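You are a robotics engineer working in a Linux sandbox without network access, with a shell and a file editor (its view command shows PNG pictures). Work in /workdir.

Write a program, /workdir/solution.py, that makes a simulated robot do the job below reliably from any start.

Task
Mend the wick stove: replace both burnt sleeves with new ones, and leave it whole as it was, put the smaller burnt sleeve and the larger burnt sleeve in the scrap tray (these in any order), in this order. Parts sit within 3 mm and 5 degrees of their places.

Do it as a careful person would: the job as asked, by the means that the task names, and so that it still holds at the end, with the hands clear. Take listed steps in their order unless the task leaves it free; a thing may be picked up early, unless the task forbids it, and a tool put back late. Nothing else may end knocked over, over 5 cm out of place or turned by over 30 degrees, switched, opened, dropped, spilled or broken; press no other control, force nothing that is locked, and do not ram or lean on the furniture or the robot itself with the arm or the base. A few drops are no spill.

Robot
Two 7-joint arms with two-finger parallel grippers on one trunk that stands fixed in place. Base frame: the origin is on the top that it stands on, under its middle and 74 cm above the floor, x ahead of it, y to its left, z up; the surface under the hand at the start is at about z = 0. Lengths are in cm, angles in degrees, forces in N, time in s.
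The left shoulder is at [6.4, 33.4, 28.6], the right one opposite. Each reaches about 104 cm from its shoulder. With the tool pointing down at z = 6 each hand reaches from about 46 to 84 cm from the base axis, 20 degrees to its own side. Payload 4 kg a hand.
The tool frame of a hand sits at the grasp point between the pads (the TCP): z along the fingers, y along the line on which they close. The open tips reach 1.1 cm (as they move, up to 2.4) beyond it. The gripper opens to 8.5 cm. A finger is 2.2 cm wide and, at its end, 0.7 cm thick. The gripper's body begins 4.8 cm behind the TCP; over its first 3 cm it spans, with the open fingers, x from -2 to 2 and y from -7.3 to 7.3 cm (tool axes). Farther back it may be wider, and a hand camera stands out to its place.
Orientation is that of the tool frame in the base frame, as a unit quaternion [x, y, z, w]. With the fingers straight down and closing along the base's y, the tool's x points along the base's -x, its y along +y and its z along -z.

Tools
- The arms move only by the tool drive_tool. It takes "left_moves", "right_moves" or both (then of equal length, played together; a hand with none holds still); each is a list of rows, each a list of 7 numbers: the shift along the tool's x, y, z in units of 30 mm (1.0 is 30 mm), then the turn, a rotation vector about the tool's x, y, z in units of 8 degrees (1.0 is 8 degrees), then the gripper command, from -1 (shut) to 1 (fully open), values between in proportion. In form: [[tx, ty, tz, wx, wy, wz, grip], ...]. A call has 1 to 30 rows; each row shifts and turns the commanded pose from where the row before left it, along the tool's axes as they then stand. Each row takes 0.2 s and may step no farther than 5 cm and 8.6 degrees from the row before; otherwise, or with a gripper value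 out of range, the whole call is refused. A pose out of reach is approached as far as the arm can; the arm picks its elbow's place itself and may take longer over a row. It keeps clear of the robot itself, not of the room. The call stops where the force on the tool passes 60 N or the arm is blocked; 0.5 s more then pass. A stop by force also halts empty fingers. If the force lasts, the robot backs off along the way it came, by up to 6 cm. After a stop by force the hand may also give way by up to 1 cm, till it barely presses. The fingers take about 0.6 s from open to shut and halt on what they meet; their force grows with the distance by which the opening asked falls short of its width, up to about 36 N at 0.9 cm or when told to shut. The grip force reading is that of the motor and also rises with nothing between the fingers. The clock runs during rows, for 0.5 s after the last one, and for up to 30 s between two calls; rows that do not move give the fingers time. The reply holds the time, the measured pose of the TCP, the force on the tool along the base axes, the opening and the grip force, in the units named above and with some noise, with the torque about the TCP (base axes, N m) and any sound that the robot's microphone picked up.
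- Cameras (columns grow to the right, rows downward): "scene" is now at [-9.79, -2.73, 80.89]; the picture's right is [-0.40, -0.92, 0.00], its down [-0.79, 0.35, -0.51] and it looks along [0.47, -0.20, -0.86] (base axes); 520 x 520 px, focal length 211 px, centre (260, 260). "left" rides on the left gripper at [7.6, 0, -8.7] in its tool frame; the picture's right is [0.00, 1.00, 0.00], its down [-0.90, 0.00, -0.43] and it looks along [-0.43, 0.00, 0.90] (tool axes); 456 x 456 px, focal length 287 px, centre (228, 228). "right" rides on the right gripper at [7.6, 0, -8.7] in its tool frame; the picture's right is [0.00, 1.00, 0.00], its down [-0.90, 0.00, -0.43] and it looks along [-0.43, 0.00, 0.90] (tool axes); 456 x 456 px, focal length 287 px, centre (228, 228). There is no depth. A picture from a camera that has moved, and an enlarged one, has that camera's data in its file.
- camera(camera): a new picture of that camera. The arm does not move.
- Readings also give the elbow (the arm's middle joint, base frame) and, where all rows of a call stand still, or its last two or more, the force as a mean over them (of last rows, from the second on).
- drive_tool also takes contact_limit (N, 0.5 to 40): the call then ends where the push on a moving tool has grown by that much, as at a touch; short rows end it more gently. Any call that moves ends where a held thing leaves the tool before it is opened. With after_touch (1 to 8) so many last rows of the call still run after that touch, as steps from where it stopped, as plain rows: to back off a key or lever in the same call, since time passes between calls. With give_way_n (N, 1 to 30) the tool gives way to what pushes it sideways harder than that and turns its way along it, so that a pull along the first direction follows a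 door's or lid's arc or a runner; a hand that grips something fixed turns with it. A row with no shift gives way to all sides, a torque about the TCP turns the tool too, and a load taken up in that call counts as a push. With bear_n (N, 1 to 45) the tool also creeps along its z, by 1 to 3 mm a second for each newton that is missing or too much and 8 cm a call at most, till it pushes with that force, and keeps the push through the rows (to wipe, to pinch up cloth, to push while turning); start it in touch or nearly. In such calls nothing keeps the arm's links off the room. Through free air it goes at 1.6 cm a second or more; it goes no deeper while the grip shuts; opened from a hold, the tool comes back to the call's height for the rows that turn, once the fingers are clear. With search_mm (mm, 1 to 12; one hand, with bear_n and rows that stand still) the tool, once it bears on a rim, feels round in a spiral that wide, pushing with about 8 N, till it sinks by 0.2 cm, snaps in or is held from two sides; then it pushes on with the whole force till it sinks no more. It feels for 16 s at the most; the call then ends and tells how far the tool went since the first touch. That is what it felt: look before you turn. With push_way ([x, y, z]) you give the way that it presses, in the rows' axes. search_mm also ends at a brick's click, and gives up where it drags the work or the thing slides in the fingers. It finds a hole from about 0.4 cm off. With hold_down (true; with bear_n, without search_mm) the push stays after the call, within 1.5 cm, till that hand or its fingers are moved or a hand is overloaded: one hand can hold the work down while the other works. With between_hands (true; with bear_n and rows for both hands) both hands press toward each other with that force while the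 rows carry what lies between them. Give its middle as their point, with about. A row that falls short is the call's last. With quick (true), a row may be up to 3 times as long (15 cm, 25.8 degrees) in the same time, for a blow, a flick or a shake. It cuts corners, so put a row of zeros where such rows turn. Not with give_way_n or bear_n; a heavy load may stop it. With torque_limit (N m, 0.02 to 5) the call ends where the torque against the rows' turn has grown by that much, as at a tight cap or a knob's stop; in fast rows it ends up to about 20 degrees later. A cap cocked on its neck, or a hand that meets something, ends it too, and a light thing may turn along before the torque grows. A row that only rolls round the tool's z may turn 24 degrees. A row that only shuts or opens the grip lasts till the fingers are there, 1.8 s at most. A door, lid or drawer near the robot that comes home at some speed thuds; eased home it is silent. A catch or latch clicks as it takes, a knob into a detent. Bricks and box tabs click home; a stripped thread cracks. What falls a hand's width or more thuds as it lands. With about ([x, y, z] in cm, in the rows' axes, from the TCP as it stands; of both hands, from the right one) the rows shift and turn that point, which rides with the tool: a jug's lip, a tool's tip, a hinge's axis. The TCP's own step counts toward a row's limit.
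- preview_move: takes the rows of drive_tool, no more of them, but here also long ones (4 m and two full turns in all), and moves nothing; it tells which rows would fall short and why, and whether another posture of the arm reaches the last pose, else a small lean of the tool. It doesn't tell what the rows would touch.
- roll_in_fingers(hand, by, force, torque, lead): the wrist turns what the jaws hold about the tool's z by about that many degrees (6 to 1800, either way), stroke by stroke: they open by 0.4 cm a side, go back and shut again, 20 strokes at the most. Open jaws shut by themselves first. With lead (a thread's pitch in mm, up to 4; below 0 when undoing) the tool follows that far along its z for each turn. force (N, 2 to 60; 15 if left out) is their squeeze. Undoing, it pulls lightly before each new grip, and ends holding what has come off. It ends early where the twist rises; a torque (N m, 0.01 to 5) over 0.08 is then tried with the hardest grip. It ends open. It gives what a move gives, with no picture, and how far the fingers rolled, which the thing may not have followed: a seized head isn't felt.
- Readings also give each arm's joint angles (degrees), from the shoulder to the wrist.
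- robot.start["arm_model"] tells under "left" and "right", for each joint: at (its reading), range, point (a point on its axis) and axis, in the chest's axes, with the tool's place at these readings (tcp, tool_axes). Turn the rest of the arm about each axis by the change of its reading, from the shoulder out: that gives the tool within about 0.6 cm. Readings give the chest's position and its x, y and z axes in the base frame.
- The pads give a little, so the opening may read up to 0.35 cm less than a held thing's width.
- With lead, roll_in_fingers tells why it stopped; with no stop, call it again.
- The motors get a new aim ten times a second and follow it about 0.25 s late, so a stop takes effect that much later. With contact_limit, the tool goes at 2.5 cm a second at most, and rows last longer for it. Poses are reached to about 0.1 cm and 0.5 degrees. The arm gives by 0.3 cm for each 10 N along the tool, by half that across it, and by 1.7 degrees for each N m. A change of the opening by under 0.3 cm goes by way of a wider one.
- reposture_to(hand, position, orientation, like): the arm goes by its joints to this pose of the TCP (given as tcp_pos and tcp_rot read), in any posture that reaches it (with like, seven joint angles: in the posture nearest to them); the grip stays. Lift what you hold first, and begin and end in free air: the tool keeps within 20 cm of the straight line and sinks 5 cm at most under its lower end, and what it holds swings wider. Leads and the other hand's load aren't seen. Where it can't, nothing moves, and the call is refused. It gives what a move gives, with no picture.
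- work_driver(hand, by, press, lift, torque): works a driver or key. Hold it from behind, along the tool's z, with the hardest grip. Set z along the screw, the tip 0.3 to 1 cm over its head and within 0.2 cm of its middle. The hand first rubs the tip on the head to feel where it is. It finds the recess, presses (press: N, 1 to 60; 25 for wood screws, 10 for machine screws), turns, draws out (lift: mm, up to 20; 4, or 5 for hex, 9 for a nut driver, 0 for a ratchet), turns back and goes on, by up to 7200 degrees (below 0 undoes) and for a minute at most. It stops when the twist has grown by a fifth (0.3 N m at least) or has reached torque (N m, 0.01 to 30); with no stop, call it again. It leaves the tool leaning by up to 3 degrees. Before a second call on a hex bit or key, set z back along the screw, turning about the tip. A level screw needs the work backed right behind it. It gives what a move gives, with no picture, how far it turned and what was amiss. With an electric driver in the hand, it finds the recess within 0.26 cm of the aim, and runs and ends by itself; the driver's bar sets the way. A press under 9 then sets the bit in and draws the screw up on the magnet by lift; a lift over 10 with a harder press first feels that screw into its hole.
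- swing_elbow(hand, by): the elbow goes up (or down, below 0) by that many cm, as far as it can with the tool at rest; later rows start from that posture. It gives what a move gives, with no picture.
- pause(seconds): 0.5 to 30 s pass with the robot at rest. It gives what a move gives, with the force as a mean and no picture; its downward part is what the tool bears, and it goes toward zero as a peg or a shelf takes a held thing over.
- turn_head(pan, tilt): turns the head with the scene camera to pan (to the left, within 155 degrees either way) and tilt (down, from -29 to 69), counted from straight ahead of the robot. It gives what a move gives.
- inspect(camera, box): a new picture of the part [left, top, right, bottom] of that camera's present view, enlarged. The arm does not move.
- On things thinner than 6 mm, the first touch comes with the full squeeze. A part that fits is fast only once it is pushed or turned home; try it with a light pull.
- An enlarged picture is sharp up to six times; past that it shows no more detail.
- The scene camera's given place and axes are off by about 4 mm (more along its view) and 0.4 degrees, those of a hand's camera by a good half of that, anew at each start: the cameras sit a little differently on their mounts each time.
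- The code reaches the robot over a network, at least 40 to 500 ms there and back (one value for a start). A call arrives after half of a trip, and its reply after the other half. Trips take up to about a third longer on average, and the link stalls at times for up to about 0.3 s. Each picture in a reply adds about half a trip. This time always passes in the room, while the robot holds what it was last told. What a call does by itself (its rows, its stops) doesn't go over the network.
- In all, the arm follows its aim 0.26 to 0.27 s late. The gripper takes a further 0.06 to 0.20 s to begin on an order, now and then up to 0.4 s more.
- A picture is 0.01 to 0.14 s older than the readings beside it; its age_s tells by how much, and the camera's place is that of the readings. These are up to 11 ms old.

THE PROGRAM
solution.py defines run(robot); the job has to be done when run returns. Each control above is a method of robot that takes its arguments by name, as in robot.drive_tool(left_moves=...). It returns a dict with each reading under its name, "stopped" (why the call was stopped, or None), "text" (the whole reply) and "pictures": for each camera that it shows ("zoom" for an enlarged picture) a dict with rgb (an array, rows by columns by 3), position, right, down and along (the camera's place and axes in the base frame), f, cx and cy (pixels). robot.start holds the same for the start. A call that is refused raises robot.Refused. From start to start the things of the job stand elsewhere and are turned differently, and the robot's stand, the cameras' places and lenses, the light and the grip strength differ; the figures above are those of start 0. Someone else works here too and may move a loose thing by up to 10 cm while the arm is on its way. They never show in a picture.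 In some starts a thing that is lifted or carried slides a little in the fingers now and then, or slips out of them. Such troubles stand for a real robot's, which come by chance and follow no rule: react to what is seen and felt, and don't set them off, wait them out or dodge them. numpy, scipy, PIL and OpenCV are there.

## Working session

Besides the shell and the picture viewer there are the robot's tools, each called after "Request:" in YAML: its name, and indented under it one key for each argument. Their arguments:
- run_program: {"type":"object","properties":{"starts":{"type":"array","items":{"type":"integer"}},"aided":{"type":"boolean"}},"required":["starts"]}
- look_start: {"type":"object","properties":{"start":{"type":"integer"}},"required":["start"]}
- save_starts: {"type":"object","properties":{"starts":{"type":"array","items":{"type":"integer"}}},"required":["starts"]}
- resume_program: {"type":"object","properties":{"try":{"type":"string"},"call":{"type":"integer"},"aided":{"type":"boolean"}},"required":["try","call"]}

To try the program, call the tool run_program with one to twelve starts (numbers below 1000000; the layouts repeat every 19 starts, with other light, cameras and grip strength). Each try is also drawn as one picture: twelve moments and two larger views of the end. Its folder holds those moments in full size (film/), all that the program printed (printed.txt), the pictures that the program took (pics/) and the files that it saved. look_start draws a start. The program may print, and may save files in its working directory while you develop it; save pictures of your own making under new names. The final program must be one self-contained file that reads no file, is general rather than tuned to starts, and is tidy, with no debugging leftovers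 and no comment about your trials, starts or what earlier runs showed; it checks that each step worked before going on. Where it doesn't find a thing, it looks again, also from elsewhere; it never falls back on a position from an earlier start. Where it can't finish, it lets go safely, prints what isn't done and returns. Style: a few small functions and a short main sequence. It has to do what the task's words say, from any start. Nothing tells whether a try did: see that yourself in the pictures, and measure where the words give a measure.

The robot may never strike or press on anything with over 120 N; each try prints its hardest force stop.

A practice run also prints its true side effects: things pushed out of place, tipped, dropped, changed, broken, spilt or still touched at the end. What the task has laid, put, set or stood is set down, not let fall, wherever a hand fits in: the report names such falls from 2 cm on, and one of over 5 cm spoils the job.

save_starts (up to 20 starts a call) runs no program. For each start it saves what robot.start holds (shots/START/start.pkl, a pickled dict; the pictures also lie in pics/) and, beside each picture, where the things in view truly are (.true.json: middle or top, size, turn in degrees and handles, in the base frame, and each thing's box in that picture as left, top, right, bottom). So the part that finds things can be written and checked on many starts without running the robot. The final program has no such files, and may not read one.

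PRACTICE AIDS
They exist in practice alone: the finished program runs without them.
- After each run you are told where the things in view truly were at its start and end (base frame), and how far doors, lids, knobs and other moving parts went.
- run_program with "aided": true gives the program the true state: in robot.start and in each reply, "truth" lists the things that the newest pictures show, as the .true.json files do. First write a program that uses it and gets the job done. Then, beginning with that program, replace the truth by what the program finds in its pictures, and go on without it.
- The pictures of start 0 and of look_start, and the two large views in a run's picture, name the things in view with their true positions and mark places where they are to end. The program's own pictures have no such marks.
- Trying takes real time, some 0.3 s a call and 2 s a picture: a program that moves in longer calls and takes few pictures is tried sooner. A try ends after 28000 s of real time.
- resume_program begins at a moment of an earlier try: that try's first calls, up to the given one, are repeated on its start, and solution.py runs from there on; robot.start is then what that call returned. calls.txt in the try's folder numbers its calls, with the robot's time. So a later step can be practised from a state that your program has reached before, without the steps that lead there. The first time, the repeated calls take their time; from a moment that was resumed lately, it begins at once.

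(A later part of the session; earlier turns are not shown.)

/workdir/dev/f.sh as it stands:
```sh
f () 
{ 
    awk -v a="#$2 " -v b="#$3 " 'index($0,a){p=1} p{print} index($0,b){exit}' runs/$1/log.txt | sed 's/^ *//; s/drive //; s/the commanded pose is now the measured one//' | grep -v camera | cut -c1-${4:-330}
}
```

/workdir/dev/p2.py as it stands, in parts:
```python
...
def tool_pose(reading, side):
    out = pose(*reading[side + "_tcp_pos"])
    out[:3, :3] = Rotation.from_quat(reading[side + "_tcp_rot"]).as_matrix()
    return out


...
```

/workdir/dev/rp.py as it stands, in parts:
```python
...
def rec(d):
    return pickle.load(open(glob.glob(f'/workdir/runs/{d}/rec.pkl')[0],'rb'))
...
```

```bash
cd /workdir; sed -n 1,420p dev/p3.py
```

```text
# ---------------------------------------------------------------- what stands where

TALL = 28.0        # height allowed for whatever is neither bare table nor a known thing
TRAY_FLOOR = 0.4


@dataclass(eq=False)
class Thing:
    name: str
    shape: Shape
    colour: str
    place: np.ndarray = None   # where it was last seen or put
    set_down: bool = False     # whether the hand has put it there

    @property
    def points(self):
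        return carry(self.place, self.shape.edges[::2, 0])

    @property
    def middle(self):
        return carry(self.place, [self.shape.height / 2 * UP])[0]

    @property
    def level(self):
        return tilt(self.place) < 0.01

    @property
    def parked(self):
        """Whether it stands upright on the table or in the tray."""
        return self.level and self.place[2, 3] < 1


class Bench:
    """The table, the things on it, and the hand that works there."""

    def __init__(self):
        self.stove, self.tray = Thing("stove", BODY, "any"), Thing("scrap tray", TRAY, "red")
        self.support, self.spreader = Thing("pan support", SUPPORT, "any"), Thing("flame spreader", SPREADER, "brass")
        self.new_large, self.burnt_large, self.new_small, self.burnt_small = (
            Thing(f"{size} {state} sleeve", shape, colour) for size, shape in (("larger", LARGE), ("smaller", SMALL))
            for state, colour in (("new", "steel"), ("burnt", "rust")))
        self.parts = [self.support, self.spreader, self.new_large, self.burnt_large, self.new_small, self.burnt_small]
        self.table = np.zeros(CELLS.shape[:2], bool)   # cells known to be table top
        self.clutter = self.table.copy()               # of these, where a stray thing may be
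        self.hand, self.held, self.hold = None, None, None

    def standing(self, *but):
        return [thing for thing in (self.stove, self.tray, *self.parts)
                if thing.place is not None and thing not in (*but, self.held)]

    def seat(self, thing):
        return moved(self.stove.place, thing.shape.seat * UP)

    def in_stove(self, thing, play=1.5):
        return thing in self.parts and thing.level and apart(thing.place, self.seat(thing)) < play

    def in_tray(self, thing):
        inside = abs((inv(self.tray.place) @ thing.place)[:2, 3]) + thing.shape.radius < (9.5, 6.5)
        return thing.parked and inside.all()

    def relocate(self, thing, place):
        """Note a thing's new place; what stands in it goes along."""
        holds = {self.stove: self.in_stove, self.tray: self.in_tray}.get(thing)
        if holds and thing.place is not None:
            for part in list(filter(holds, self.standing())):
                part.place = place @ inv(thing.place) @ part.place
        thing.place = place

    def note(self, view):
        """Add the bare table that a view shows to the map; round a thing that is gone, only that counts as clear."""
        bare = bare_table(view, self.table | (distance_from(self.stove.middle) < 18) | (distance_from(0 * UP) < 14))
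        for thing in self.standing():
            if thing.parked and within(bare, thing.points[None]).mean() > 0.3:
                self.doubt(thing.middle, thing.shape.radius + 11)
        self.table |= bare
        self.clutter &= ~bare
        return view

    def doubt(self, point, radius):
        self.clutter |= self.table & (distance_from(point) < radius)

    def look(self):
        return self.note(self.hand.look())

    def taken(self, *but):
        return np.any([footprint(TRUNK)] + [footprint(thing.points) for thing in self.standing(*but)], 0)

    def unexplained(self, cells):
        return ndimage.binary_opening(cells & (distance_to(self.taken()) > 2), np.ones((4, 4)))

    def room(self):
        """How far the bare table reaches round each cell."""
        return distance_to(~self.table | self.taken() | self.unexplained(self.clutter))

    def headroom(self):
        """How far each cell is from anything tall."""
        return distance_to(self.unexplained(~self.table) | footprint(carry(self.stove.place, POSTS)))

    def toll(self, radius):
        """What it costs to carry a thing over each cell: least over bare table, well away from all else."""
        posts = np.min([distance_from(post) for post in carry(self.stove.place, POSTS)], 0)
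        return (1 + (radius + 4 - self.room()).clip(0, 8) + 2 * (8 - posts).clip(0)
                + (11 - distance_to(self.unexplained(~self.table))).clip(0)
                + (27 - distance_from(self.hand.shoulder)).clip(0))

    def obstacles(self, *but):
        """The tops of upright columns that stand for everything in the way."""
        unknown = self.unexplained(~self.table) & (distance_to(self.table) < 12)
        return np.vstack([TRUNK, CELLS[unknown][::2] + TALL * UP,
                          CELLS[self.unexplained(self.clutter)] + SMALL.height * UP,
                          *(thing.points for thing in self.standing(*but))])


# ---------------------------------------------------------------- moving about

def easiest(bench, tools, thing):
    """Of some tool poses for gripping a thing, the one that is in reach, has room, and is nearest to upright."""
    hand, columns = bench.hand, bench.obstacles(thing)
    balls = np.vstack([hand_balls(opening_for(thing)), LINE_OF_SIGHT])

    def room(tool):
        middles = carry(tool, balls[:, :3])
        gaps = np.hypot(cdist(middles[:, :2], columns[:, :2]), (middles[:, 2:] - columns[:, 2]).clip(0))
        return (np.minimum(gaps.min(1), middles[:, 2]) - balls[:, 3]).clip(max=2.5)

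    def effort(tool):
        gaps, lean, (turn, joint) = room(tool), tilt(tool @ FLIP), hand.roll_to(tool)
        sideways = abs(tool[:3, 2] @ spokes(hand.bearing(tool) + 90))
        return (5 * abs(hand.overreach(tool)) + 0.01 * max(abs(joint) - 115, 0) ** 2 + 0.002 * abs(joint)
                + 0.003 * abs(turn) + 0.02 * apart(tool, hand.pose) + (0.15 + 0.2 * sideways) * lean
                - gaps.min() - 2 * gaps.mean() - 15 * min(gaps.min(), 0))

    best = min(tools, key=effort)
    if room(best).min() < -2:
        raise Mishap(f"there is no room for the hand with the {thing.name}")
    return best


def opening_for(thing):
    return min(thing.shape.width + 2.0, FULL_OPEN)


def clear_height(bench, tool, columns):
    """The lowest height of the TCP at which the hand and its load pass over everything."""
    balls = hand_balls(max(bench.hand.gap, bench.hand.opening))
    if bench.held:
        balls = np.vstack([balls, np.pad(carry(bench.hold, bench.held.shape.edges[::5, 0]), ((0, 0), (0, 1)))])
    middles, radii = carry(tool, balls[:, :3]), balls[:, 3]
    near = cdist(middles[:, :2], columns[:, :2]) < radii[:, None] + 1.6
    return tool[2, 3] + ((near * columns[:, 2]).max(1) + 2.5 + radii - middles[:, 2]).max()


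def level_path(bench, start, goal):
    """Tool poses along the best way between two poses, as seen from above."""
    turn = bench.hand.roll_to(goal)[0]
    rest = Rotation.from_matrix((inv(pose(yaw=turn) @ start) @ goal)[:3, :3])
    pivot, radius = (bench.hold[:, 3], bench.held.shape.radius) if bench.held else (pose()[:, 3], -4)
    points = route(start @ pivot, goal @ pivot, bench.toll(radius))
    gone = np.r_[0, np.cumsum(norm(np.diff(points, axis=0), axis=1) + 1e-6)]
    for share in np.linspace(0, 1, int(max(gone[-1] / 2.5, abs(turn) / 7.5, rest.magnitude() / 0.1)) + 2):
        tool = pose(yaw=turn * share) @ start
        tool[:3, :3] = tool[:3, :3] @ (rest ** share).as_matrix()
        tool[:2, 3] += [np.interp(share * gone[-1], gone, axis) for axis in points.T] - (tool @ pivot)[:2]
        yield tool


def glide(bench, goal):
    hand, columns = bench.hand, bench.obstacles()
    path = list(level_path(bench, hand.pose, goal))
    needs = [hand.pose[2, 3], *(clear_height(bench, tool, columns) for tool in path), goal[2, 3]]
    heights = np.minimum(np.maximum.accumulate(needs), np.maximum.accumulate(needs[::-1])[::-1])
    heights = ndimage.maximum_filter1d(heights, 3)[1:-1]
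    path = [moved(tool, (height - tool[2, 3]) * UP) for tool, height in zip(path, heights)]
    if not hand.move(*map(hand.leaned, path + [goal]), step=2.6):
        raise Mishap("the arm was stopped on its way")


def travel(bench, goal):
    """Take the hand to a pose, over whatever stands on the way; a steep lean is taken up or given up on the spot."""
    steep, mild = sorted((bench.hand.pose, goal), key=lambda tool: -tilt(tool @ FLIP))
    bench.hand.untwist()
    if tilt(steep @ FLIP) - tilt(mild @ FLIP) > 30:
        glide(bench, moved(upright(steep), 5 * UP))
        bench.hand.untwist()
    glide(bench, goal)


# ---------------------------------------------------------------- finding things

def sightings(view, thing, guesses, region):
    """Agreements and poses of what looks like the thing, shifted from some guesses into a region; the best first."""
    shape, found = thing.shape, []
    hits = [hit for guess in guesses for hit in scan(view, shape, thing.colour, guess, region)]
    while hits and len(found) < 5:
        place = max(hits, key=lambda hit: hit[0])[1]
        hits = [hit for hit in hits if apart(hit[1], place) > 1.5]
        options = [place @ pose(yaw=wrap(turn, shape.period)) for turn in np.arange(0, shape.period, 2.0)]
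        place = max(options, key=lambda option: view.agreement(shape, option[None]), default=place)
        found.append(refine([view], shape, place, loose=tilt(place) > 0.01))
    return sorted((hit for hit in found if hit[0] > shape.least and looks(view.tint(shape, hit[1]), thing.colour)),
                  key=lambda hit: -hit[0])


def stances(shape, place):
    """The poses from which to look for a shape that stood at place."""
    return [place @ pose(yaw=turn) for turn in {TRAY: range(-90, 90, 9), BODY: range(-60, 60, 6)}.get(shape, [0])]


def tumbles(shape, floor):
    """The poses from which to look for a shape that has fallen to some height."""
    leans = [pose(yaw=turn, pitch=fall) for fall in shape.falls
             for turn in np.arange(0, 360, 15 / max(np.sin(np.radians(fall)), 0.04))]
    return [moved(lean, (floor - carry(lean, shape.edges[:, 0])[:, 2].min()) * UP) for lean in leans]


def spot(bench, thing, view):
    """Place a thing anew if a view shows it nearby; how far off it was (without end if it does not show)."""
    shape, before = thing.shape, thing.place
    score, place = refine([view], shape, before, loose=not thing.level)
    found = [(score + 0.1, place)] if score > shape.least else []
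    if score < shape.sure:
        region = distance_from(thing.middle) < (2 if bench.in_stove(thing) else 13)
        if thing.parked:
            region &= bench.table & ~(bench.taken(thing, bench.tray) & (thing in bench.parts))
        found += sightings(view, thing, stances(shape, before), region)
    if not found:
        return np.inf
    bench.relocate(thing, max(found, key=lambda hit: hit[0])[1])
    return apart(thing.place, before)


def levelled(shape, place):
    """The pose set upright at the height of the table or of the seat, if it is close to that."""
    if shape in (SMALL, LARGE) and tilt(place) > 90:
        place = place @ pose(z=shape.height) @ FLIP
    for floor in (0, shape.seat):
        if tilt(place) < 5 and abs(place[2, 3] - floor) < 0.8:
            return pose(*place[:2, 3], floor, heading(place[:, 0]))
    return place


def triangulate(shape, views, place, eye):
    """The agreement and pose in several views of what was sighted at a place from one point."""
    ray = carry(place, [shape.height / 2 * UP])[0] - eye
    rises = np.linspace(-6, 6, 31) if tilt(place) > 0.01 else [0]
    options = np.array([moved(place, rise * ray / ray[2]) for rise in rises])
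    scores = np.array([view.agreement(shape, options) for view in views])
    best = (scores ** 2).sum(0).argmax()
    views, place = [views[number] for number in np.argsort(-scores[:, best])[:3]], options[best]
    if tilt(place) > 0.01:
        place = levelled(shape, refine(views, shape, place, loose=True)[1])
    return refine(views, shape, place, loose=tilt(place) > 0.01)


def recognise(bench, thing, views, guesses, region):
    """The agreement and pose of what several views together show most like the thing, and not like its twin."""
    def possible(place):
        seen = replace(thing, place=place)
        return seen.points[:, 2].min() > -1 and all(norm(seen.middle - twin) > 2 for twin in twins)

    twins = [other.middle for other in bench.standing(thing) if other.shape is thing.shape]
    found = [triangulate(thing.shape, views, place, view.frame[:3, 3])
             for view in views for _, place in sightings(view, thing, guesses, region)[:3]]
    return max((hit for hit in found if possible(hit[1])), key=lambda hit: hit[0], default=(0, None))


def identify(bench, thing, views):
    """Place a thing from several views, be it standing, fallen on the table or fallen on the stove."""
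    shape, best = thing.shape, (0, None)
    table = footprint(CELLS[bench.table]) & (distance_to(bench.table) < shape.radius + 3)
    litter = distance_to(ndimage.binary_opening(bench.clutter, np.ones((3, 3)))) < shape.radius / 2
    stove = distance_from(bench.stove.middle) < 11
    for guesses, region in ((stances(shape, pose()), table), ([bench.seat(thing)], stove),
                            (tumbles(shape, 0), table & litter), (tumbles(shape, 5), stove),
                            (tumbles(shape, shape.seat - 4) + tumbles(shape, shape.seat), stove)):
        if best[0] < shape.sure:
            best = max(best, recognise(bench, thing, views, guesses, region), key=lambda hit: hit[0])
    if best[0] < 1.2 * shape.least:
        return False
    bench.relocate(thing, best[1])
    return True


def look_round(bench, middle, height):
    """Views of the table from above a point, to three sides."""
    hand, views = bench.hand, []
    hand.opening, side = FULL_OPEN, np.sign(hand.roll_to(hand.pose)[1]) or 1
    plane = pose(*hand.shoulder[:2], height, heading(middle - hand.shoulder))
    out = np.clip(norm((middle - hand.shoulder)[:2]), 26, 92 - height)
    for turn in (115, 0, -115):
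        travel(bench, plane @ pose(out, yaw=side * turn) @ FLIP)
        views.append(bench.look())
    return views


def search(bench, thing):
    """Look for a thing from above its last place, then from above other parts of the table."""
    places = [(other.middle, 38 if other is thing else 42) for other in (thing, bench.stove) if other.place is not None]
    places += [(bench.hand.shoulder + 48 * spokes(bench.hand.bearing(bench.stove.place) + turn), 44)
               for turn in range(-120, 121, 40)]
    for middle, height in places:
        if bench.table[distance_from(middle) < 12].mean() > 0.8 or height < 44:
            bench.doubt(middle, height)
            if identify(bench, thing, look_round(bench, middle, height)):
                return
    raise Mishap(f"the {thing.name} is not to be found")


def locate(bench, thing):
    """Look at a thing from above until it is where it was thought to be."""
    for _ in range(4):
        travel(bench, moved(upright(grasp_for(bench, thing)), 10 * UP))
        off = spot(bench, thing, bench.look())
        if off < 2:
            return
        if off == np.inf:
            search(bench, thing)
    raise Mishap(f"the {thing.name} is not where it seemed to be")


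# ---------------------------------------------------------------- the first look

def put_together(bench, ring):
    bench.stove.place = moved(ring, -SUPPORT.seat * UP)
    for thing in (bench.support, bench.spreader, bench.burnt_small, bench.burnt_large):
        thing.place = bench.seat(thing)


def find_stove(robot, bench, hand):
    """Place the stove and its parts from the head's picture, and return that view."""
    pan = robot.start["head pan, tilt"][0]
    for swing in (0, 30, -30):
        if swing:
            robot.turn_head(pan=pan + swing, tilt=55)
        view = hand.overview()
        for _, ring in sightings(view, bench.support, [pose(z=SUPPORT.seat)], distance_from(25 * spokes(0)) < 65):
            if looks(view.tint(SPREADER, moved(ring, (SPREADER.seat - SUPPORT.seat) * UP)), "brass"):
                put_together(bench, ring)
                return bench.note(view)
    raise Mishap("the stove is not to be seen")


def calibrate(bench):
    """See the pan support from several sides; that gives the camera's true mounting and the stove's pose."""
    hand, ring, views, rings = bench.hand, bench.support.place, [], []
    side = np.sign(hand.roll_to(hand.pose)[1]) or 1
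    for turn, aside, height in ((110, 7, 20), (110, -2, 9), (0, -4, 11), (-110, 3, 9)):
        travel(bench, pose(*ring[:3, 3], hand.bearing(ring) + side * turn) @ pose(-1, aside, height) @ FLIP)
        view = bench.look()
        for _, ring in sightings(view, bench.support, [ring], distance_from(ring[:, 3]) < 12)[:1]:
            views.append(view)
            rings.append(ring)
    if len(views) < 3:
        raise Mishap("the hand's camera does not find the stove")
    ring = moved(ring, np.mean(rings, 0)[:3, 3] - ring[:3, 3])

    def model(x):
        return [view.frame @ inv(pose(*x[:6])) @ inv(view.frame) @ ring @ pose(*x[6:]) for view in views]

    for _ in range(2):
        x = fit(views, SUPPORT, model, [0.3, 0.3, 0.3, 0.3, 0.3, 0.3, 1, 1, 0, 3])
        hand.mount, ring = hand.mount @ pose(*x[:6]), ring @ pose(*x[6:])
        for view in views:
            view.frame = view.frame @ pose(*x[:6])
    put_together(bench, ring)
    return views


def survey(robot, bench):
    """Find the stove, choose a hand, check its camera, and find the tray and the new sleeves."""
    hands = [Hand(robot, side) for side in ("left", "right")]
    view = find_stove(robot, bench, hands[0])
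    gaze = view.level(view.centre[None], 0)[0]
    bench.hand, idle = sorted(hands, key=lambda hand: norm(gaze + bench.stove.middle - 2 * hand.shoulder))
    middle = (gaze + bench.hand.pose[:3, 3]) / 2
    idle.stow()
    bench.hand.reading = idle.reading
    views = calibrate(bench)[:1] + look_round(bench, middle, 44)
    bench.note(bench.hand.overview())
    for thing in (bench.tray, bench.new_large, bench.new_small):
        if not identify(bench, thing, views):
            search(bench, thing)
    bench.table |= distance_to(bench.taken()) <= 2


# ---------------------------------------------------------------- picking up

def turned(place, step=15):
    return [place @ pose(yaw=turn) for turn in np.arange(0, 360, step)]


def grasp_for(bench, thing):
    """The best tool pose for gripping a thing; in the stove, the hand keeps between the posts."""
    shape, leans = thing.shape, [0]
    places = turned(thing.place, shape.period or 15)
    if bench.in_stove(thing) and not shape.period:
        places = turned(pose(*thing.place[:3, 3], heading(bench.stove.place[:, 0])), 120)
    elif shape is TRAY:
        places = turned(thing.place, 90)
    elif shape in (SMALL, LARGE) and not thing.level:
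        places = turned(thing.place, 10) + turned(thing.place @ pose(z=shape.height) @ FLIP, 10)
        leans = [20, 0, -20, -35, -50, -62, -72, -80]
    elif thing in bench.parts:
        leans = [0, 6, -6, 12, -12, 20, -20]
    grips = [pose(shape.grip[0], 0, shape.grip[1], pitch=lean) @ pose(z=(lean < -30) * (3 - shape.radius)) @ FLIP
             for lean in leans]
    tools = [place @ grip for place in places for grip in grips]
    return easiest(bench, sorted(tools, key=lambda tool: tool[2, 2])[:200], thing)


def approach(bench, thing):
    """Bring the open fingers up to the thing, following it if it is moved; the pose to grip it in."""
    for _ in range(3):
        bench.hand.opening = FULL_OPEN
        locate(bench, thing)
        grip = inv(thing.place) @ grasp_for(bench, thing)
        bench.hand.opening, aim = opening_for(thing), thing.place @ grip
        travel(bench, aim @ pose(z=-5.5))
```

```bash
cd /workdir; sed -n '421,$p' dev/p3.py
```

```text
        if spot(bench, thing, bench.look()) < 0.8:
            return thing.place @ grip if thing.level else grasp_for(bench, thing)
    raise Mishap(f"the {thing.name} does not keep still")


def pick(bench, thing):
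    """Grip the thing and lift it clear."""
    hand, grasp = bench.hand, approach(bench, thing)
    hand.settle(grasp @ pose(z=-5.5))
    if hand.feel(grasp):
        hand.settle(grasp)
    elif apart(hand.pose, grasp) > 0.6:
        raise Mishap(f"the fingers met something on their way to the {thing.name}")
    hand.grip(0)
    if not in_fingers(hand, thing):
        raise Mishap(f"the fingers missed the {thing.name}")
    hold = inv(hand.pose) @ thing.place
    if tilt(FLIP @ hold) > 90:
        hold = hold @ pose(z=thing.shape.height) @ FLIP
    bench.held, bench.hold, thing.set_down = thing, hold @ pose(yaw=heading(hold[1]) + 90), False
    bench.note(hand.overview())
    if not hand.move(moved(hand.pose, 1.5 * UP), step=0.4, contact_limit=10):
        raise Mishap(f"the {thing.name} does not come free")
    overhang = TRUNK[:, 0].max() + 3 + thing.shape.radius - norm(thing.middle[:2])
    if thing.parked and overhang > 0:
        hand.feel(moved(hand.pose, overhang * spokes(heading(thing.middle))))
    check_hold(bench, hand.look())


def in_fingers(hand, thing):
    return abs(hand.gap - thing.shape.width) < 0.45


def check_hold(bench, view):
    """Feel that the thing is still in the fingers, and see how it sits there."""
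    hand, thing = bench.hand, bench.held
    if not in_fingers(hand, thing):
        raise Mishap(f"the {thing.name} is not in the fingers")
    slides = np.array([hand.pose @ pose(x, 0, z, pitch=pitch) @ bench.hold for x, z, pitch in product(
        np.linspace(-0.8, 0.8, 11), np.linspace(-0.6, 2.2, 15), np.linspace(-12, 12, 13))])
    likely = [hand.pose @ bench.hold, *slides[np.argsort(-view.agreement(thing.shape, slides))[:3]]]
    score, place = max((refine([view], thing.shape, option, loose=True) for option in likely), key=lambda hit: hit[0])
    if score < 0.3:
        raise Mishap(f"the {thing.name} sits badly in the fingers")
    bench.hold = inv(hand.pose) @ place


# ---------------------------------------------------------------- setting down

def resting_tool(bench, place):
    """The tool pose in which the held thing rests at a place, leaning a little if the arm needs that."""
    tool = bench.hand.leaned(place @ inv(bench.hold))
    return moved(tool, (place[2, 3] - carry(tool @ bench.hold, bench.held.shape.edges[:, 0])[:, 2].min()) * UP)


def hover(bench, places, base):
    """Bring the held thing exactly above the handiest of some places; that place, as last seen."""
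    thing = bench.held
    place = easiest(bench, [place @ inv(bench.hold) for place in places], thing) @ bench.hold
    columns = bench.obstacles()
    below = columns[norm(columns[:, :2] - place[:2, 3], axis=1) < thing.shape.radius, 2]
    lift = ((below - place[2, 3]).max(initial=0) + 3) * UP
    travel(bench, moved(resting_tool(bench, place), lift))
    for _ in range(3):
        view = bench.look()
        check_hold(bench, view)
        if base:
            score, seen = refine([view], base.shape, base.place)
            if score < 0.25:
                raise Mishap(f"the {base.name} is not where it was")
            place = seen @ inv(base.place) @ place
            bench.relocate(base, seen)
        aim = moved(resting_tool(bench, place), lift)
        close = apart(bench.hand.pose, aim) < 0.5
        bench.hand.settle(aim)
        if close:
            break
    return place


def lower(bench, place):
    """Lower the held thing till it rests, which must be at the height of its place."""
    hand, tool = bench.hand, resting_tool(bench, place)
    if hand.feel(moved(tool, 1.6 * UP)):
        hand.settle(moved(tool, 1.6 * UP))
        for force in (3.5, 7):
            hand.move(moved(tool, -0.8 * UP), step=0.2, contact_limit=force)
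            if hand.pose[2, 3] - tool[2, 3] < 0.3 and in_fingers(hand, bench.held):
                return
    raise Mishap(f"the {bench.held.name} does not go down")


def release(bench, place):
    hand, thing = bench.hand, bench.held
    thing.place, thing.set_down, bench.held = place, True, None
    hand.grip(opening_for(thing))
    hand.move(hand.leaned(moved(hand.pose, 6 * UP)), hand.leaned(moved(upright(hand.pose), 10 * UP)), step=1.5)


def put(bench, places, base=None):
    """Set the held thing down at one of some places on a base, let go, and see where it then stands."""
    thing, place = bench.held, hover(bench, places, base)
    lower(bench, place)
    release(bench, place)
    view = bench.look()
    if base:
        spot(bench, base, view)
    if spot(bench, thing, view) > 2:
        locate(bench, thing)


def free_places(bench, thing):
    """Places on the bare table with room for a thing and for the hand, the handiest first."""
    hand, room, toll = bench.hand, bench.room() - thing.shape.radius, bench.toll(thing.shape.radius)
    known = [other.middle for other in bench.standing()] + list(hand.shoulders.values())
    onward = bench.tray if thing.colour == "rust" else bench.stove
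    ways = way_costs(hand.pose[:, 3], toll) + way_costs(onward.middle, toll)
    worth = (0.3 * room.clip(max=8) + room.clip(max=4) + 3 * room.clip(max=2.5) + 0.5 * bench.headroom().clip(max=13)
             - (distance_to(footprint(np.array(known))) - 22).clip(0) + CELLS[..., 0].clip(max=12)
             - (abs(distance_from(hand.shoulder) - 46) - 18).clip(0) - 0.012 * ways)
    worth[room < 1.5] = -np.inf
    places = []
    while len(places) < 25 and worth.max() > -1e3:
        places.append(pose(*CELLS[np.unravel_index(worth.argmax(), worth.shape)]))
        worth[distance_from(places[-1][:, 3]) < 5] = -np.inf
    if not places:
        raise Mishap("there is no room on the table")
    return places


def askew(bench):
    """Whether the thing is held too crookedly to be put anywhere but on the open table."""
    return tilt(FLIP @ bench.hold) > 25


def set_aside(bench, thing):
    """Stand the held thing on the table."""
    places = free_places(bench, thing)
    put(bench, [option for place in (places if askew(bench) else places[:1]) for option in turned(place)])


def fit_in(bench, thing):
    """Set the held thing on its seat in the stove."""
    put(bench, turned(bench.seat(thing), 120), bench.stove)


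def scrap(bench, thing):
    """Stand the held sleeve in a free half of the scrap tray."""
    along, across = 7 - thing.shape.radius, 4 - thing.shape.radius
    places = [bench.tray.place @ pose(x, y, TRAY_FLOOR) for x in (-along, along) for y in (-across, 0, across)]
    others = np.vstack([other.points[:, :2] for other in bench.standing(bench.tray)])
    rooms = cdist([place[:2, 3] for place in places], others).min(1).clip(max=thing.shape.radius + 2.5)
    put(bench, [option for place, room in zip(places, rooms) if room == rooms.max() for option in turned(place)],
        bench.tray)


# ---------------------------------------------------------------- the job

def left_to_do(bench):
    """The steps that are still needed, as pairs of a thing and what to do with it."""
    stack = (bench.new_small, bench.new_large, bench.spreader, bench.support)
    missing = list(dropwhile(lambda part: part.set_down and bench.in_stove(part, play=0.25), stack))
    burnt = [part for part in (bench.burnt_small, bench.burnt_large) if not (part.set_down and bench.in_tray(part))]
    in_the_way = [part for part in bench.standing() if part in missing + burnt and not part.parked]
    return ([(part, set_aside) for part in in_the_way if in_the_way != missing[:1]]
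            + [(part, fit_in) for part in missing] + [(part, scrap) for part in burnt])


def take_step(bench, thing, action):
    if not bench.held:
        pick(bench, thing)
    (action if bench.held is thing and not askew(bench) else set_aside)(bench, bench.held)


def draw_back(bench):
    """Draw the hand back after a mishap; the thing that has slipped from it, if any."""
    hand, thing = bench.hand, bench.held
    if thing:
        hand.grip(0)
        if in_fingers(hand, thing):
            hand.move(moved(hand.pose, 2 * UP), step=0.5, contact_limit=10)
            return None
        thing.place, bench.held = pose(*(hand.pose @ bench.hold)[:2, 3]), None
    hand.grip(max(hand.opening, min(hand.gap + 2, FULL_OPEN) * (not hand.opening)))
    hand.move(hand.leaned(moved(hand.pose, 8 * UP)), step=1.5)
    return thing


def inspect_work(bench):
    """Look over the stove, from its top down to the first part that hides the rest, and over the tray."""
    locate(bench, bench.stove)
    for part in filter(bench.in_stove, bench.standing()):
        locate(bench, part)
        if part is not bench.support and bench.in_stove(part):
            break
    for thing in (bench.tray, *filter(bench.in_tray, bench.standing())):
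        locate(bench, thing)


def take_stock(bench, slipped):
    """Find out how things stand after a mishap."""
    if slipped:
        search(bench, slipped)
    if bench.held:
        set_aside(bench, bench.held)
    bench.hand.opening = FULL_OPEN
    inspect_work(bench)


def work(bench):
    """Take the steps one by one till a last look shows that none is left."""
    mishaps, in_a_row, slipped = 0, 0, None
    for _ in range(40):
        try:
            if slipped or in_a_row > 1 or not left_to_do(bench):
                take_stock(bench, slipped)
                slipped = None
                if not left_to_do(bench):
                    return
            take_step(bench, *left_to_do(bench)[0])
            in_a_row = 0
        except (Mishap, bench.hand.robot.Refused):
            mishaps, in_a_row, slipped = mishaps + 1, in_a_row + 1, draw_back(bench) or slipped
            if mishaps > 12 or in_a_row > 2:
                raise


def let_go(bench):
    """Set down whatever is still held, and take the hand clear of everything."""
    hand = bench.hand
    try:
        if bench.held:
            set_aside(bench, bench.held)
    except (Mishap, hand.robot.Refused):
        if bench.held:
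            hand.feel(moved(hand.pose, -hand.pose[2, 3] * UP))
            release(bench, hand.pose @ bench.hold)
    hand.move(hand.leaned(moved(hand.pose, max(34 - hand.pose[2, 3], 0) * UP)))


def run(robot):
    bench = Bench()
    try:
        survey(robot, bench)
        work(bench)
    except (Mishap, robot.Refused) as why:
        print("Cannot go on:", why)
    if bench.hand:
        let_go(bench)
    for thing, action in left_to_do(bench):
        print("Not done:", action.__name__.replace("_", " "), "the", thing.name)
```

```bash
cd /workdir; . dev/f.sh; f 011_start37 60 112 230; echo ......; f 011_start37 184 230 230; cat dev/rp.py; cat runs/011_start37/printed.txt
```

```text
< sightings [[0.65 <38.78 37.39 8.50|15.0 0.0 0.0>]] larger burnt sleeve tint [0.6  0.26] err [-0.12 -0.11  0.  ] tilt 0
< spot 0.02 <38.78 37.39 8.50|15.0 0.0 0.0> 0.65 err [-0.12 -0.11  0.  ] tilt 0
#61 t 173.6 <38.78 37.38 18.79|15.1 0.1 -0.1> F 1 0 0 gap 7.98 J -20 13 -15 117 4 51 -12 
#62 t 176.7 <38.86 37.33 13.29|14.9 -0.3 -0.0> F -1 0 0 gap 7.98 J -20 19 -15 122 8 39 -15 3.5
#63 t 178.4 <38.88 37.34 13.32|14.9 -0.3 -0.0> F 0 -1 0 gap 5.9 J -20 19 -15 122 8 39 -15 
#65 t 180.3 <39.00 37.30 14.84|14.9 -0.4 0.1> F 0 1 -2 gap 5.9 J -20 17 -15 121 7 42 -15 10
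< check_hold None larger burnt sleeve <0.32 0.13 -4.64|0.7 -1.8 1.1> 0.76 err [0.09 0.12 0.2 ] tilt 0
> set_aside  larger burnt sleeve
> travel  <67.84 18.92 7.65|14.2 1.8 178.9>
#67 t 189.0 <74.80 36.81 7.56|14.5 1.2 -0.7> F 0 0 -1 gap 5.9 J -6 68 -9 35 8 79 -14 
#68 t 191.6 <67.67 18.85 7.78|14.2 2.1 -1.0> F -1 0 -1 gap 5.9 J 8 58 -11 56 8 68 -31 
< check_hold None larger burnt sleeve <-0.11 -0.05 -4.82|-0.4 0.6 0.2> 0.86 err [-0.13 -0.07  0.06] tilt 3
#70 t 193.1 <67.94 19.06 7.91|15.2 -0.5 -0.1> F 0 -1 0 gap 5.9 J 8 56 -10 59 9 65 -33 
#71 t 194.1 <68.03 19.10 7.85|15.7 -0.9 -0.0> F 0 0 0 gap 5.9 J 9 56 -9 60 9 64 -34 
> lower  <68.00 19.00 0.00|15.0 0.0 0.0>
#72 t 195.5 <67.91 19.16 6.31|15.2 -0.5 -0.1> F 0 -1 -1 gap 5.9 J 8 57 -10 60 9 63 -33 3.5
#73 t 196.5 <68.00 19.22 6.37|15.2 -0.5 -0.1> F 1 0 0 gap 5.9 J 8 58 -10 60 9 63 -33 
#74 t 197.5 <67.95 19.08 6.48|15.6 -0.6 -0.5> F 0 0 0 gap 5.9 J 8 57 -10 60 9 62 -33 
#75 t 200.1 <68.14 19.06 4.85|15.7 -1.0 -0.4> F 0 1 0 gap 5.9 J 9 58 -9 61 9 60 -34 3.5 TOUCH
#76 t 201.5 <68.14 19.06 4.84|15.7 -1.0 -0.4> F 0 0 1 gap 8.07 J 9 58 -9 61 9 60 -34 
#77 t 203.7 <68.31 18.91 14.95|15.7 -0.1 0.1> F 0 0 0 gap 8.07 J 9 53 -9 52 8 75 -32 
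< spot 0.12 <68.12 18.98 0.00|15.0 0.0 0.0> 0.79 err [-0.08 -0.12  0.  ] tilt 0
> pick  smaller burnt sleeve
> travel  <38.77 37.40 24.90|15.0 0.0 180.0>
#79 t 209.4 <38.68 37.41 25.07|14.7 0.2 0.0> F 0 0 0 gap 8.51 J -18 7 -12 110 2 63 -9 
< spot 0.06 <38.81 37.36 8.50|15.0 0.0 0.0> 0.70 err [-0.09 -0.04  0.  ] tilt 0
> travel  <38.81 37.36 20.40|15.0 0.0 180.0>
#81 t 211.7 <38.86 37.44 20.34|14.7 0.3 0.0> F 1 0 0 gap 6.05 J -18 11 -11 115 3 54 -10 
< spot 0.04 <38.78 37.33 8.50|15.0 0.0 0.0> 0.73 err [-0.12 -0.07  0.  ] tilt 0
#83 t 213.0 <38.78 37.38 20.36|14.7 0.2 0.0> F 0 0 0 gap 6.05 J -18 11 -11 115 3 54 -10 
#84 t 216.0 <38.89 37.49 14.88|15.2 0.2 -0.1> F 0 0 0 gap 6.05 J -18 17 -13 120 5 43 -13 3.5
#85 t 216.9 <38.88 37.49 14.89|15.2 -0.2 0.1> F -1 1 0 gap 6.05 J -18 17 -13 121 6 42 -13 
#86 t 217.9 <38.84 37.34 14.89|15.2 -0.2 0.1> F 1 0 0 gap 6.05 J -18 17 -13 121 6 42 -14 
#87 t 219.9 <38.84 37.36 14.91|15.2 -0.2 0.1> F 0 0 0 gap 3.98 J -18 17 -13 121 6 42 -14 
#89 t 221.7 <38.80 37.38 16.53|15.2 -0.2 0.1> F 1 0 -1 gap 3.98 J -18 15 -13 120 5 46 -13 10
< check_hold None smaller burnt sleeve <-0.06 -0.04 -6.33|-0.2 0.5 0.5> 0.76 err [-0.09 -0.09  0.1 ] tilt 0
> set_aside  smaller burnt sleeve
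> travel  <64.97 55.09 9.33|15.2 -0.5 179.5>
#91 t 228.0 <65.11 55.19 9.46|15.2 -0.4 -0.4> F 1 0 0 gap 3.91 J -24 55 -8 59 6 66 2 
< check_hold None smaller burnt sleeve <-0.43 0.07 -9.28|-0.6 5.0 1.0> 0.39 err [ 2.89  1.03 -0.13] tilt 45
#93 t 229.9 <64.71 54.98 12.29|15.5 -5.0 -1.4> F 0 0 -2 gap 3.91 J -26 49 -10 66 7 60 2 
#94 t 230.9 <64.66 54.93 12.23|15.5 -4.9 -0.9> F 0 0 -1 gap 3.91 J -26 49 -10 66 7 60 1 
< check_hold None smaller burnt sleeve <-4.18 -0.01 -9.47|0.2 26.6 0.3> 0.86 err [ 0.85  0.43 -0.76] tilt 41
#96 t 232.8 <64.53 54.85 13.19|15.4 -26.5 -0.6> F 0 -1 0 gap 3.91 J -30 38 -12 95 10 22 -2 
#97 t 233.8 <64.40 54.90 13.35|14.9 -27.0 -0.4> F 1 0 0 gap 3.91 J -31 38 -12 95 11 21 -1 
< check_hold None smaller burnt sleeve <-4.12 0.13 -9.43|0.2 26.1 1.4> 0.88 err [ 1.03  0.54 -0.22] tilt 19
#99 t 235.2 <64.47 54.99 13.33|15.1 -26.2 -1.2> F 0 1 -1 gap 3.91 J -32 38 -14 94 10 23 0 
> lower  <65.00 55.00 0.00|15.0 0.0 0.0>
#100 t 236.6 <64.43 55.00 11.93|15.6 -25.7 -1.3> F 0 0 1 gap 3.91 J -31 40 -13 94 10 22 -1 3.5
#101 t 237.6 <64.48 54.99 11.89|15.9 -26.4 -1.8> F 0 0 0 gap 3.91 J -32 40 -13 95 10 20 -1 
#102 t 240.3 <64.69 54.85 10.42|15.5 -26.3 -1.5> F 1 0 0 gap 3.91 J -31 41 -12 95 10 19 -1 3.5 TOUCH
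#103 t 241.5 <64.69 54.85 10.41|15.6 -26.3 -1.5> F 0 -1 0 gap 6.06 J -31 41 -12 95 10 19 -1 
#104 t 244.1 <64.77 54.93 20.52|14.8 0.1 0.0> F 1 0 0 gap 6.06 J -24 49 -8 50 6 82 3 
< sightings [[0.89 <62.62 53.60 0.00|15.0 0.0 0.0>]] smaller burnt sleeve tint [0.13 0.09] err [-0.18 -0.1   0.  ] tilt 0
< spot 2.76 <62.62 53.60 0.00|15.0 0.0 0.0> 0.89 err [-0.18 -0.1   0.  ] tilt 0
> travel  <62.62 53.60 16.40|15.0 0.0 180.0>
#106 t 247.2 <62.67 53.50 16.40|14.8 0.1 0.0> F -1 0 0 gap 6.06 J -24 47 -8 62 6 71 1 
< spot 0.01 <62.63 53.59 0.00|15.0 0.0 0.0> 0.87 err [-0.17 -0.11  0.  ] tilt 0
> pick  smaller new sleeve
> travel  <17.01 -4.00 16.40|165.0 0.0 -180.0>
#108 t 254.8 <30.38 6.03 31.55|-147.7 -0.1 -0.1> F 1 0 0 gap 8.53 J 0 17 -62 95 15 78 84 
#109 t 258.2 <16.97 -3.96 16.38|165.2 -0.2 -0.3> F 0 0 0 gap 8.53 J 33 34 -60 109 35 58 86 
< spot 0.08 <16.98 -3.93 0.00|0.0 0.0 0.0> 0.69 err [-0.12 -0.13  0.  ] tilt 0
> travel  <16.40 -3.93 11.87|180.0 6.0 180.0>
#111 swing t 260.8 <16.97 -3.95 16.41|165.3 -0.1 -0.2> F 1 1 0 gap 8.53 J 50 24 -32 109 16 51 105  !! left hand out of reach, approached as far as the arm can: row 1
#112 t 264.0 <16.44 -3.93 11.90|179.9 5.8 0.2> F 0 0 0 gap 6.04 J 60 27 -26 115 26 42 78 
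......
#184 t 389.8 <63.87 37.78 2.69|15.2 -0.1 -0.1> F 0 0 -1 gap 2.79 J 1 54 11 76 -11 51 -2 
#185 t 391.2 <63.91 37.74 2.70|14.9 -0.0 0.2> F 1 0 1 gap 0.79 J 1 54 11 76 -11 51 -3 
#187 t 393.1 <63.88 37.75 4.10|14.9 -0.1 0.2> F 0 0 -3 gap 0.79 J 2 52 12 76 -12 53 -2 10
< check_hold None pan support <-3.09 -0.06 -2.67|-0.0 0.2 0.1> 0.66 err [-0.78  0.6   0.02] tilt 0
> fit_in  pan support
> travel  <41.72 38.27 26.48|15.0 -0.2 179.9>
#189 swing t 394.8 <63.88 37.75 4.08|14.9 -0.1 0.2> F 0 0 -3 gap 0.79 J 2 52 12 76 -12 53 -2  !! left hand out of reach, approached as far as the arm can: row 1
#190 t 397.7 <57.93 39.58 14.54|15.1 -0.4 0.1> F 1 0 2 gap 0.0 J 1 37 13 85 -9 58 0  !! stopped in row 9 (left hand): the held thing left the tool; 
MISHAP the arm was stopped on its way
> draw_back 
#191 t 398.7 <57.84 39.53 14.28|14.9 -0.0 0.2> F 1 0 0 gap 0.0 J 1 38 13 85 -9 58 0 
#192 t 400.1 <57.84 39.52 14.28|14.9 -0.0 0.2> F 1 1 0 gap 2.0 J 1 38 13 85 -9 58 0 
#193 t 402.1 <57.97 39.58 22.19|14.9 -0.1 0.2> F 0 0 -1 gap 2.0 J 1 33 14 78 -8 70 -2 
< draw_back pan support 
> take_stock  pan support
> search  pan support
> travel  <54.87 38.68 38.00|121.0 0.0 180.0>
#194 t 408.1 <54.86 38.76 38.04|120.7 0.2 0.3> F 1 0 0 gap 8.51 J 15 28 41 62 -18 97 -100 
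> travel  <54.87 38.68 38.00|6.0 0.0 180.0>
#196 swing t 409.6 <54.87 38.76 38.03|120.7 0.2 0.3> F 0 0 -1 gap 8.51 J 10 26 32 61 -14 96 -103  !! left hand out of reach, approached as far as the arm can: row 1
#197 t 414.4 <54.92 38.67 37.79|6.4 0.1 0.1> F 1 0 0 gap 8.51 J -2 25 8 61 -3 94 3 
> travel  <54.87 38.68 38.00|-109.0 0.0 -180.0>
#199 t 419.5 <54.86 38.70 38.06|-109.0 0.0 0.2> F 0 1 0 gap 8.51 J -15 26 -16 60 7 94 111 
< recognise [0.64 <61.21 37.50 -0.00|16.6 0.0 0.0>] pan support err [-0.89  0.6   0.  ] tilt 0
> travel  <38.76 37.41 32.00|-105.0 0.0 -180.0>
#201 t 436.0 <38.63 37.33 31.97|-105.0 0.1 -0.1> F -1 0 0 gap 8.51 J -22 4 -16 100 1 76 111 
< spot 0.02 <38.78 37.39 0.00|14.9 0.0 0.0> 0.57 
> travel  <38.84 37.43 30.20|-105.1 0.0 -180.0>
#203 t 438.2 <38.84 37.34 30.20|-105.0 0.1 -0.1> F 1 0 0 gap 8.51 J -22 5 -16 103 2 73 111 
< spot 0.02 <38.85 37.45 16.20|14.9 0.0 0.0> 0.85 err [-0.15 -0.05 -0.05] tilt 0
MISHAP there is no room for the hand with the scrap tray
> draw_back 
#205 t 439.5 <38.84 37.34 30.22|-105.0 0.1 -0.1> F 0 0 0 gap 8.51 J -22 5 -16 103 2 73 111 
#206 t 441.5 <38.98 37.48 38.41|-105.0 0.1 -0.1> F -1 1 0 gap 8.51 J -22 3 -15 89 1 88 112 
> take_stock  pan support
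> search  pan support
> travel  <59.77 37.39 38.00|-110.9 0.0 -180.0>
#207 t 444.9 <59.78 37.38 37.94|-110.9 0.1 -0.1> F -1 0 -1 gap 8.51 J -11 34 -15 47 9 100 111 
> travel  <59.77 37.39 38.00|4.1 0.0 180.0>
#209 t 450.0 <59.74 37.38 37.95|4.2 0.1 -0.2> F 0 0 0 gap 8.51 J -2 33 7 48 -4 99 3 
> travel  <59.77 37.39 38.00|119.1 0.0 180.0>
#211 t 455.0 <59.81 37.31 37.87|119.0 -0.1 -0.2> F 0 -1 0 gap 8.51 J 8 34 30 49 -16 100 -105 
< recognise [0.63 <61.21 37.50 0.00|16.7 0.0 0.0>] pan support err [-0.89  0.6   0.  ] tilt 0
> travel  <38.78 37.39 32.00|14.9 0.0 180.0>
#213 swing t 468.6 <59.81 37.31 37.89|119.0 -0.1 -0.2> F 0 -1 -1 gap 8.51 J 2 33 16 49 -8 99 -109  !! left hand out of reach, approached as far as the arm can: row 1
#214 t 473.5 <38.64 37.39 32.00|15.3 0.0 0.0> F 0 0 0 gap 8.51 J -11 3 -3 101 0 76 -8 
< spot 0.03 <38.76 37.41 0.00|15.0 0.0 0.0> 0.62 
> travel  <38.83 37.47 30.20|15.0 0.0 180.0>
#216 t 475.5 <38.66 37.37 30.19|14.8 0.0 0.0> F 1 0 0 gap 8.51 J -11 4 -3 103 0 73 -7 
< spot 0.03 <38.81 37.44 16.20|15.0 0.0 0.0> 0.83 err [-0.19 -0.06 -0.05] tilt 0
MISHAP there is no room for the hand with the scrap tray
> draw_back 
#218 t 476.8 <38.66 37.37 30.19|14.8 0.0 0.0> F 0 -1 0 gap 8.51 J -11 4 -3 103 0 73 -7 
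#219 t 478.8 <38.63 37.35 38.31|14.8 0.0 0.0> F 0 1 -1 gap 8.51 J -10 2 -3 90 0 87 -7 
> let_go 
#220 t 479.8 <38.63 37.35 38.28|14.8 0.0 0.0> F 1 0 1 gap 8.51 J -10 2 -3 90 0 87 -7 
cpu 101.60249816999999
"""tools on a recorded run"""
import sys,glob,time,pickle,os,re; sys.path.insert(0,'/workdir/dev')
for f in ('p1','p2','p3'): exec(open(f'/workdir/dev/{f}.py').read())
def rec(d):
    return pickle.load(open(glob.glob(f'/workdir/runs/{d}/rec.pkl')[0],'rb'))
def full(o):
    o=dict(o); o['pictures']={c:{**p,'rgb':cv2.imdecode(p['rgb'],1)} for c,p in o['pictures'].items()}; return o
def mount_of(d):
    m=re.findall(r'mount <(.*)>',open(glob.glob(f'/workdir/runs/{d}/log.txt')[0]).read())
    return pose(*map(float,m[-1].replace('|',' ').split())) if m else np.eye(4)
def hand_at(R,n,side):
    class R0: start=R[0][2]
    h=Hand(R0,side); h.reading=[r[2] for r in R[:n+1] if 'clock' in r[2]][-1]; return h
def view_at(R,n,mount=np.eye(4)):
    cam=R[n][1]['camera']; h=hand_at(R,n,cam if cam!='scene' else 'right')
    v=View(list(full(R[n][2])['pictures'].values())[0],list(h.arm_solids(cam)),mount if cam!='scene' else np.eye(4)); v.truth=R[n][2].get('truth'); v.hand=h; return v
def draw(v,items=(),k=1.0,text=''):
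    im=(255*(v.rgb/255)**.8).astype('u1')
    if items: im[cv2.morphologyEx(v.open,cv2.MORPH_GRADIENT,np.ones((2,2)))>0]=(0,160,255)
    im=cv2.resize(im,None,fx=k,fy=k,interpolation=cv2.INTER_AREA)
    for sh,pl in items:
        for u in v.project(carry(pl,v.outline(sh,pl)[0])): cv2.circle(im,tuple(((u+.5)*k*16-8).astype(int)),8,(255,0,255),-1,cv2.LINE_AA,4)
    cv2.putText(im,text,(4,14),0,.5,(255,255,0),1,cv2.LINE_AA)
    return im
def sheet(ims,cols,f='/tmp/a.png'):
    ims=[cv2.resize(i,ims[0].shape[1::-1],interpolation=cv2.INTER_AREA) for i in ims]; ims+=[0*ims[0]]*(-len(ims)%cols)
    cv2.imwrite(f,np.vstack([np.hstack(ims[i:i+cols]) for i in range(0,len(ims),cols)])[...,::-1])
def P(p): return '<%.2f %.2f %.2f|%.1f %.1f %.1f>'%(*p[:3,3],*Rotation.from_matrix(p[:3,:3]).as_euler('ZYX',degrees=True))
if __name__=='__main__':
    ims=[]
    for a in sys.argv[1:]:
        if not a.isdigit(): R=rec(a); d=a; continue
        n=[i for i in range(int(a),len(R)) if R[i][0] in('camera','inspect')][0]
        ims.append(draw(view_at(R,n),k=.8,text=f'{d} #{n}'))
    sheet(ims,min(4,len(ims)))
slid #66 larger burnt sleeve <0.25 -0.04 0.18|0.7 -2.2 1.1>
slid #69 larger burnt sleeve <-0.23 -0.10 -0.17|-1.2 2.4 -1.0>
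slid #92 smaller burnt sleeve <0.12 0.04 -2.97|-0.4 4.5 0.6>
slid #95 smaller burnt sleeve <-0.37 0.06 -1.00|0.9 21.6 -0.5>
moved #105 smaller burnt sleeve 2.8
slid #144 larger new sleeve <-0.06 -0.06 -0.59|0.2 0.6 0.2>
mishap #190 the arm was stopped on its way
mishap #204 there is no room for the hand with the scrap tray
mishap #217 there is no room for the hand with the scrap tray
Cannot go on: there is no room for the hand with the scrap tray
Not done: fit in the pan support
Not done: scrap the smaller burnt sleeve
Not done: scrap the larger burnt sleeve
```

View /workdir/start0/pics/000_scene.png

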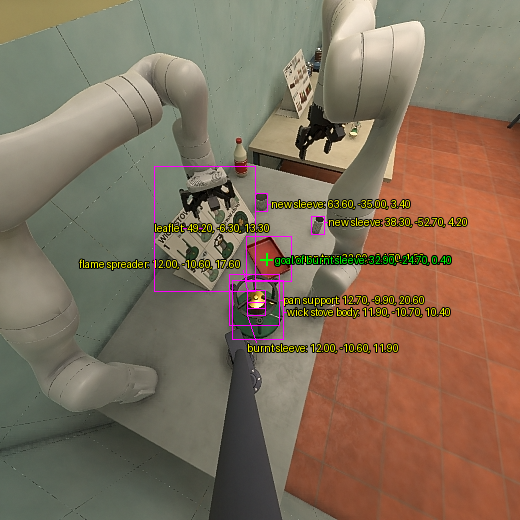

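```bash
cd /workdir; python3 dev/rp.py 011_start37 66 69 90 92 95 98 105 107; python3 - <<'E'
import sys; sys.path.insert(0,'/workdir/dev')
from rp import *
R=rec('011_start37')
for n in (89,90,91,92,93,94,95,98):
    o=R[n][2]; print(n,R[n][0],[ (t['name'],t.get('centre'),t.get('tilt')) for t in (o.get('truth') or []) if 'burnt' in t['name'] and 'centre' in t and min(t['size'])<5], [l for l in o['text'].split('\n') if not l.startswith(('left_','right_','clock','chest','head'))][:3])
rows=np.array(R[91][1]['left_moves']); T=tool_pose(R[89][2],'left')
for r in rows:
    D=np.eye(4); D[:3,3]=r[:3]*3; D[:3,:3]=Rotation.from_rotvec(r[3:6]*8,degrees=True).as_matrix(); T=T@D; print(T[:3,3].round(1),end=' ')
E
```

```text
89 drive_tool [('burnt sleeve', [38.9, 37.4, 14.4], 0)] ["left joints allow a turn about the tool's z of: [260.0, -250.0]"]
90 camera [('burnt sleeve', [38.9, 37.4, 14.3], 0)] ['taken']
91 drive_tool [('burnt sleeve', [62.2, 54.1, 4.5], 45)] ["left joints allow a turn about the tool's z of: [200.0, -200.0]"]
92 camera [('burnt sleeve', [62.2, 54.1, 4.5], 45)] ['taken']
93 drive_tool [('burnt sleeve', [62.2, 54.0, 7.1], 41)] ["left joints allow a turn about the tool's z of: [200.0, -210.0]"]
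94 drive_tool [('burnt sleeve', [62.1, 53.9, 7.1], 41)] ["left joints allow a turn about the tool's z of: [200.0, -210.0]"]
95 camera [('burnt sleeve', [62.1, 53.9, 7.1], 41)] ['taken']
98 camera [('burnt sleeve', [63.9, 54.5, 7.5], 19)] ['taken']
[38.8 37.4 18.7] [41.1 38.2 18.7] [43.5 38.9 18.7] [45.8 39.8 18.7] [47.8 41.1 18.7] [48.8 41.9 18. ] [49.7 42.8 17.4] [51.4 44.5 17.4] [51.9 44.9 15.4] [52.4 45.3 13.4] [52.9 45.6 11.4] [53.3 46.   9.4] [55.4 47.4  9.4] [57.4 48.8  9.4] [59.5 50.1  9.4] [61.4 51.7  9.4] [63.2 53.4  9.4] [65.  55.1  9.4] [65.  55.1  9.4] [65.  55.1  9.4] 
```

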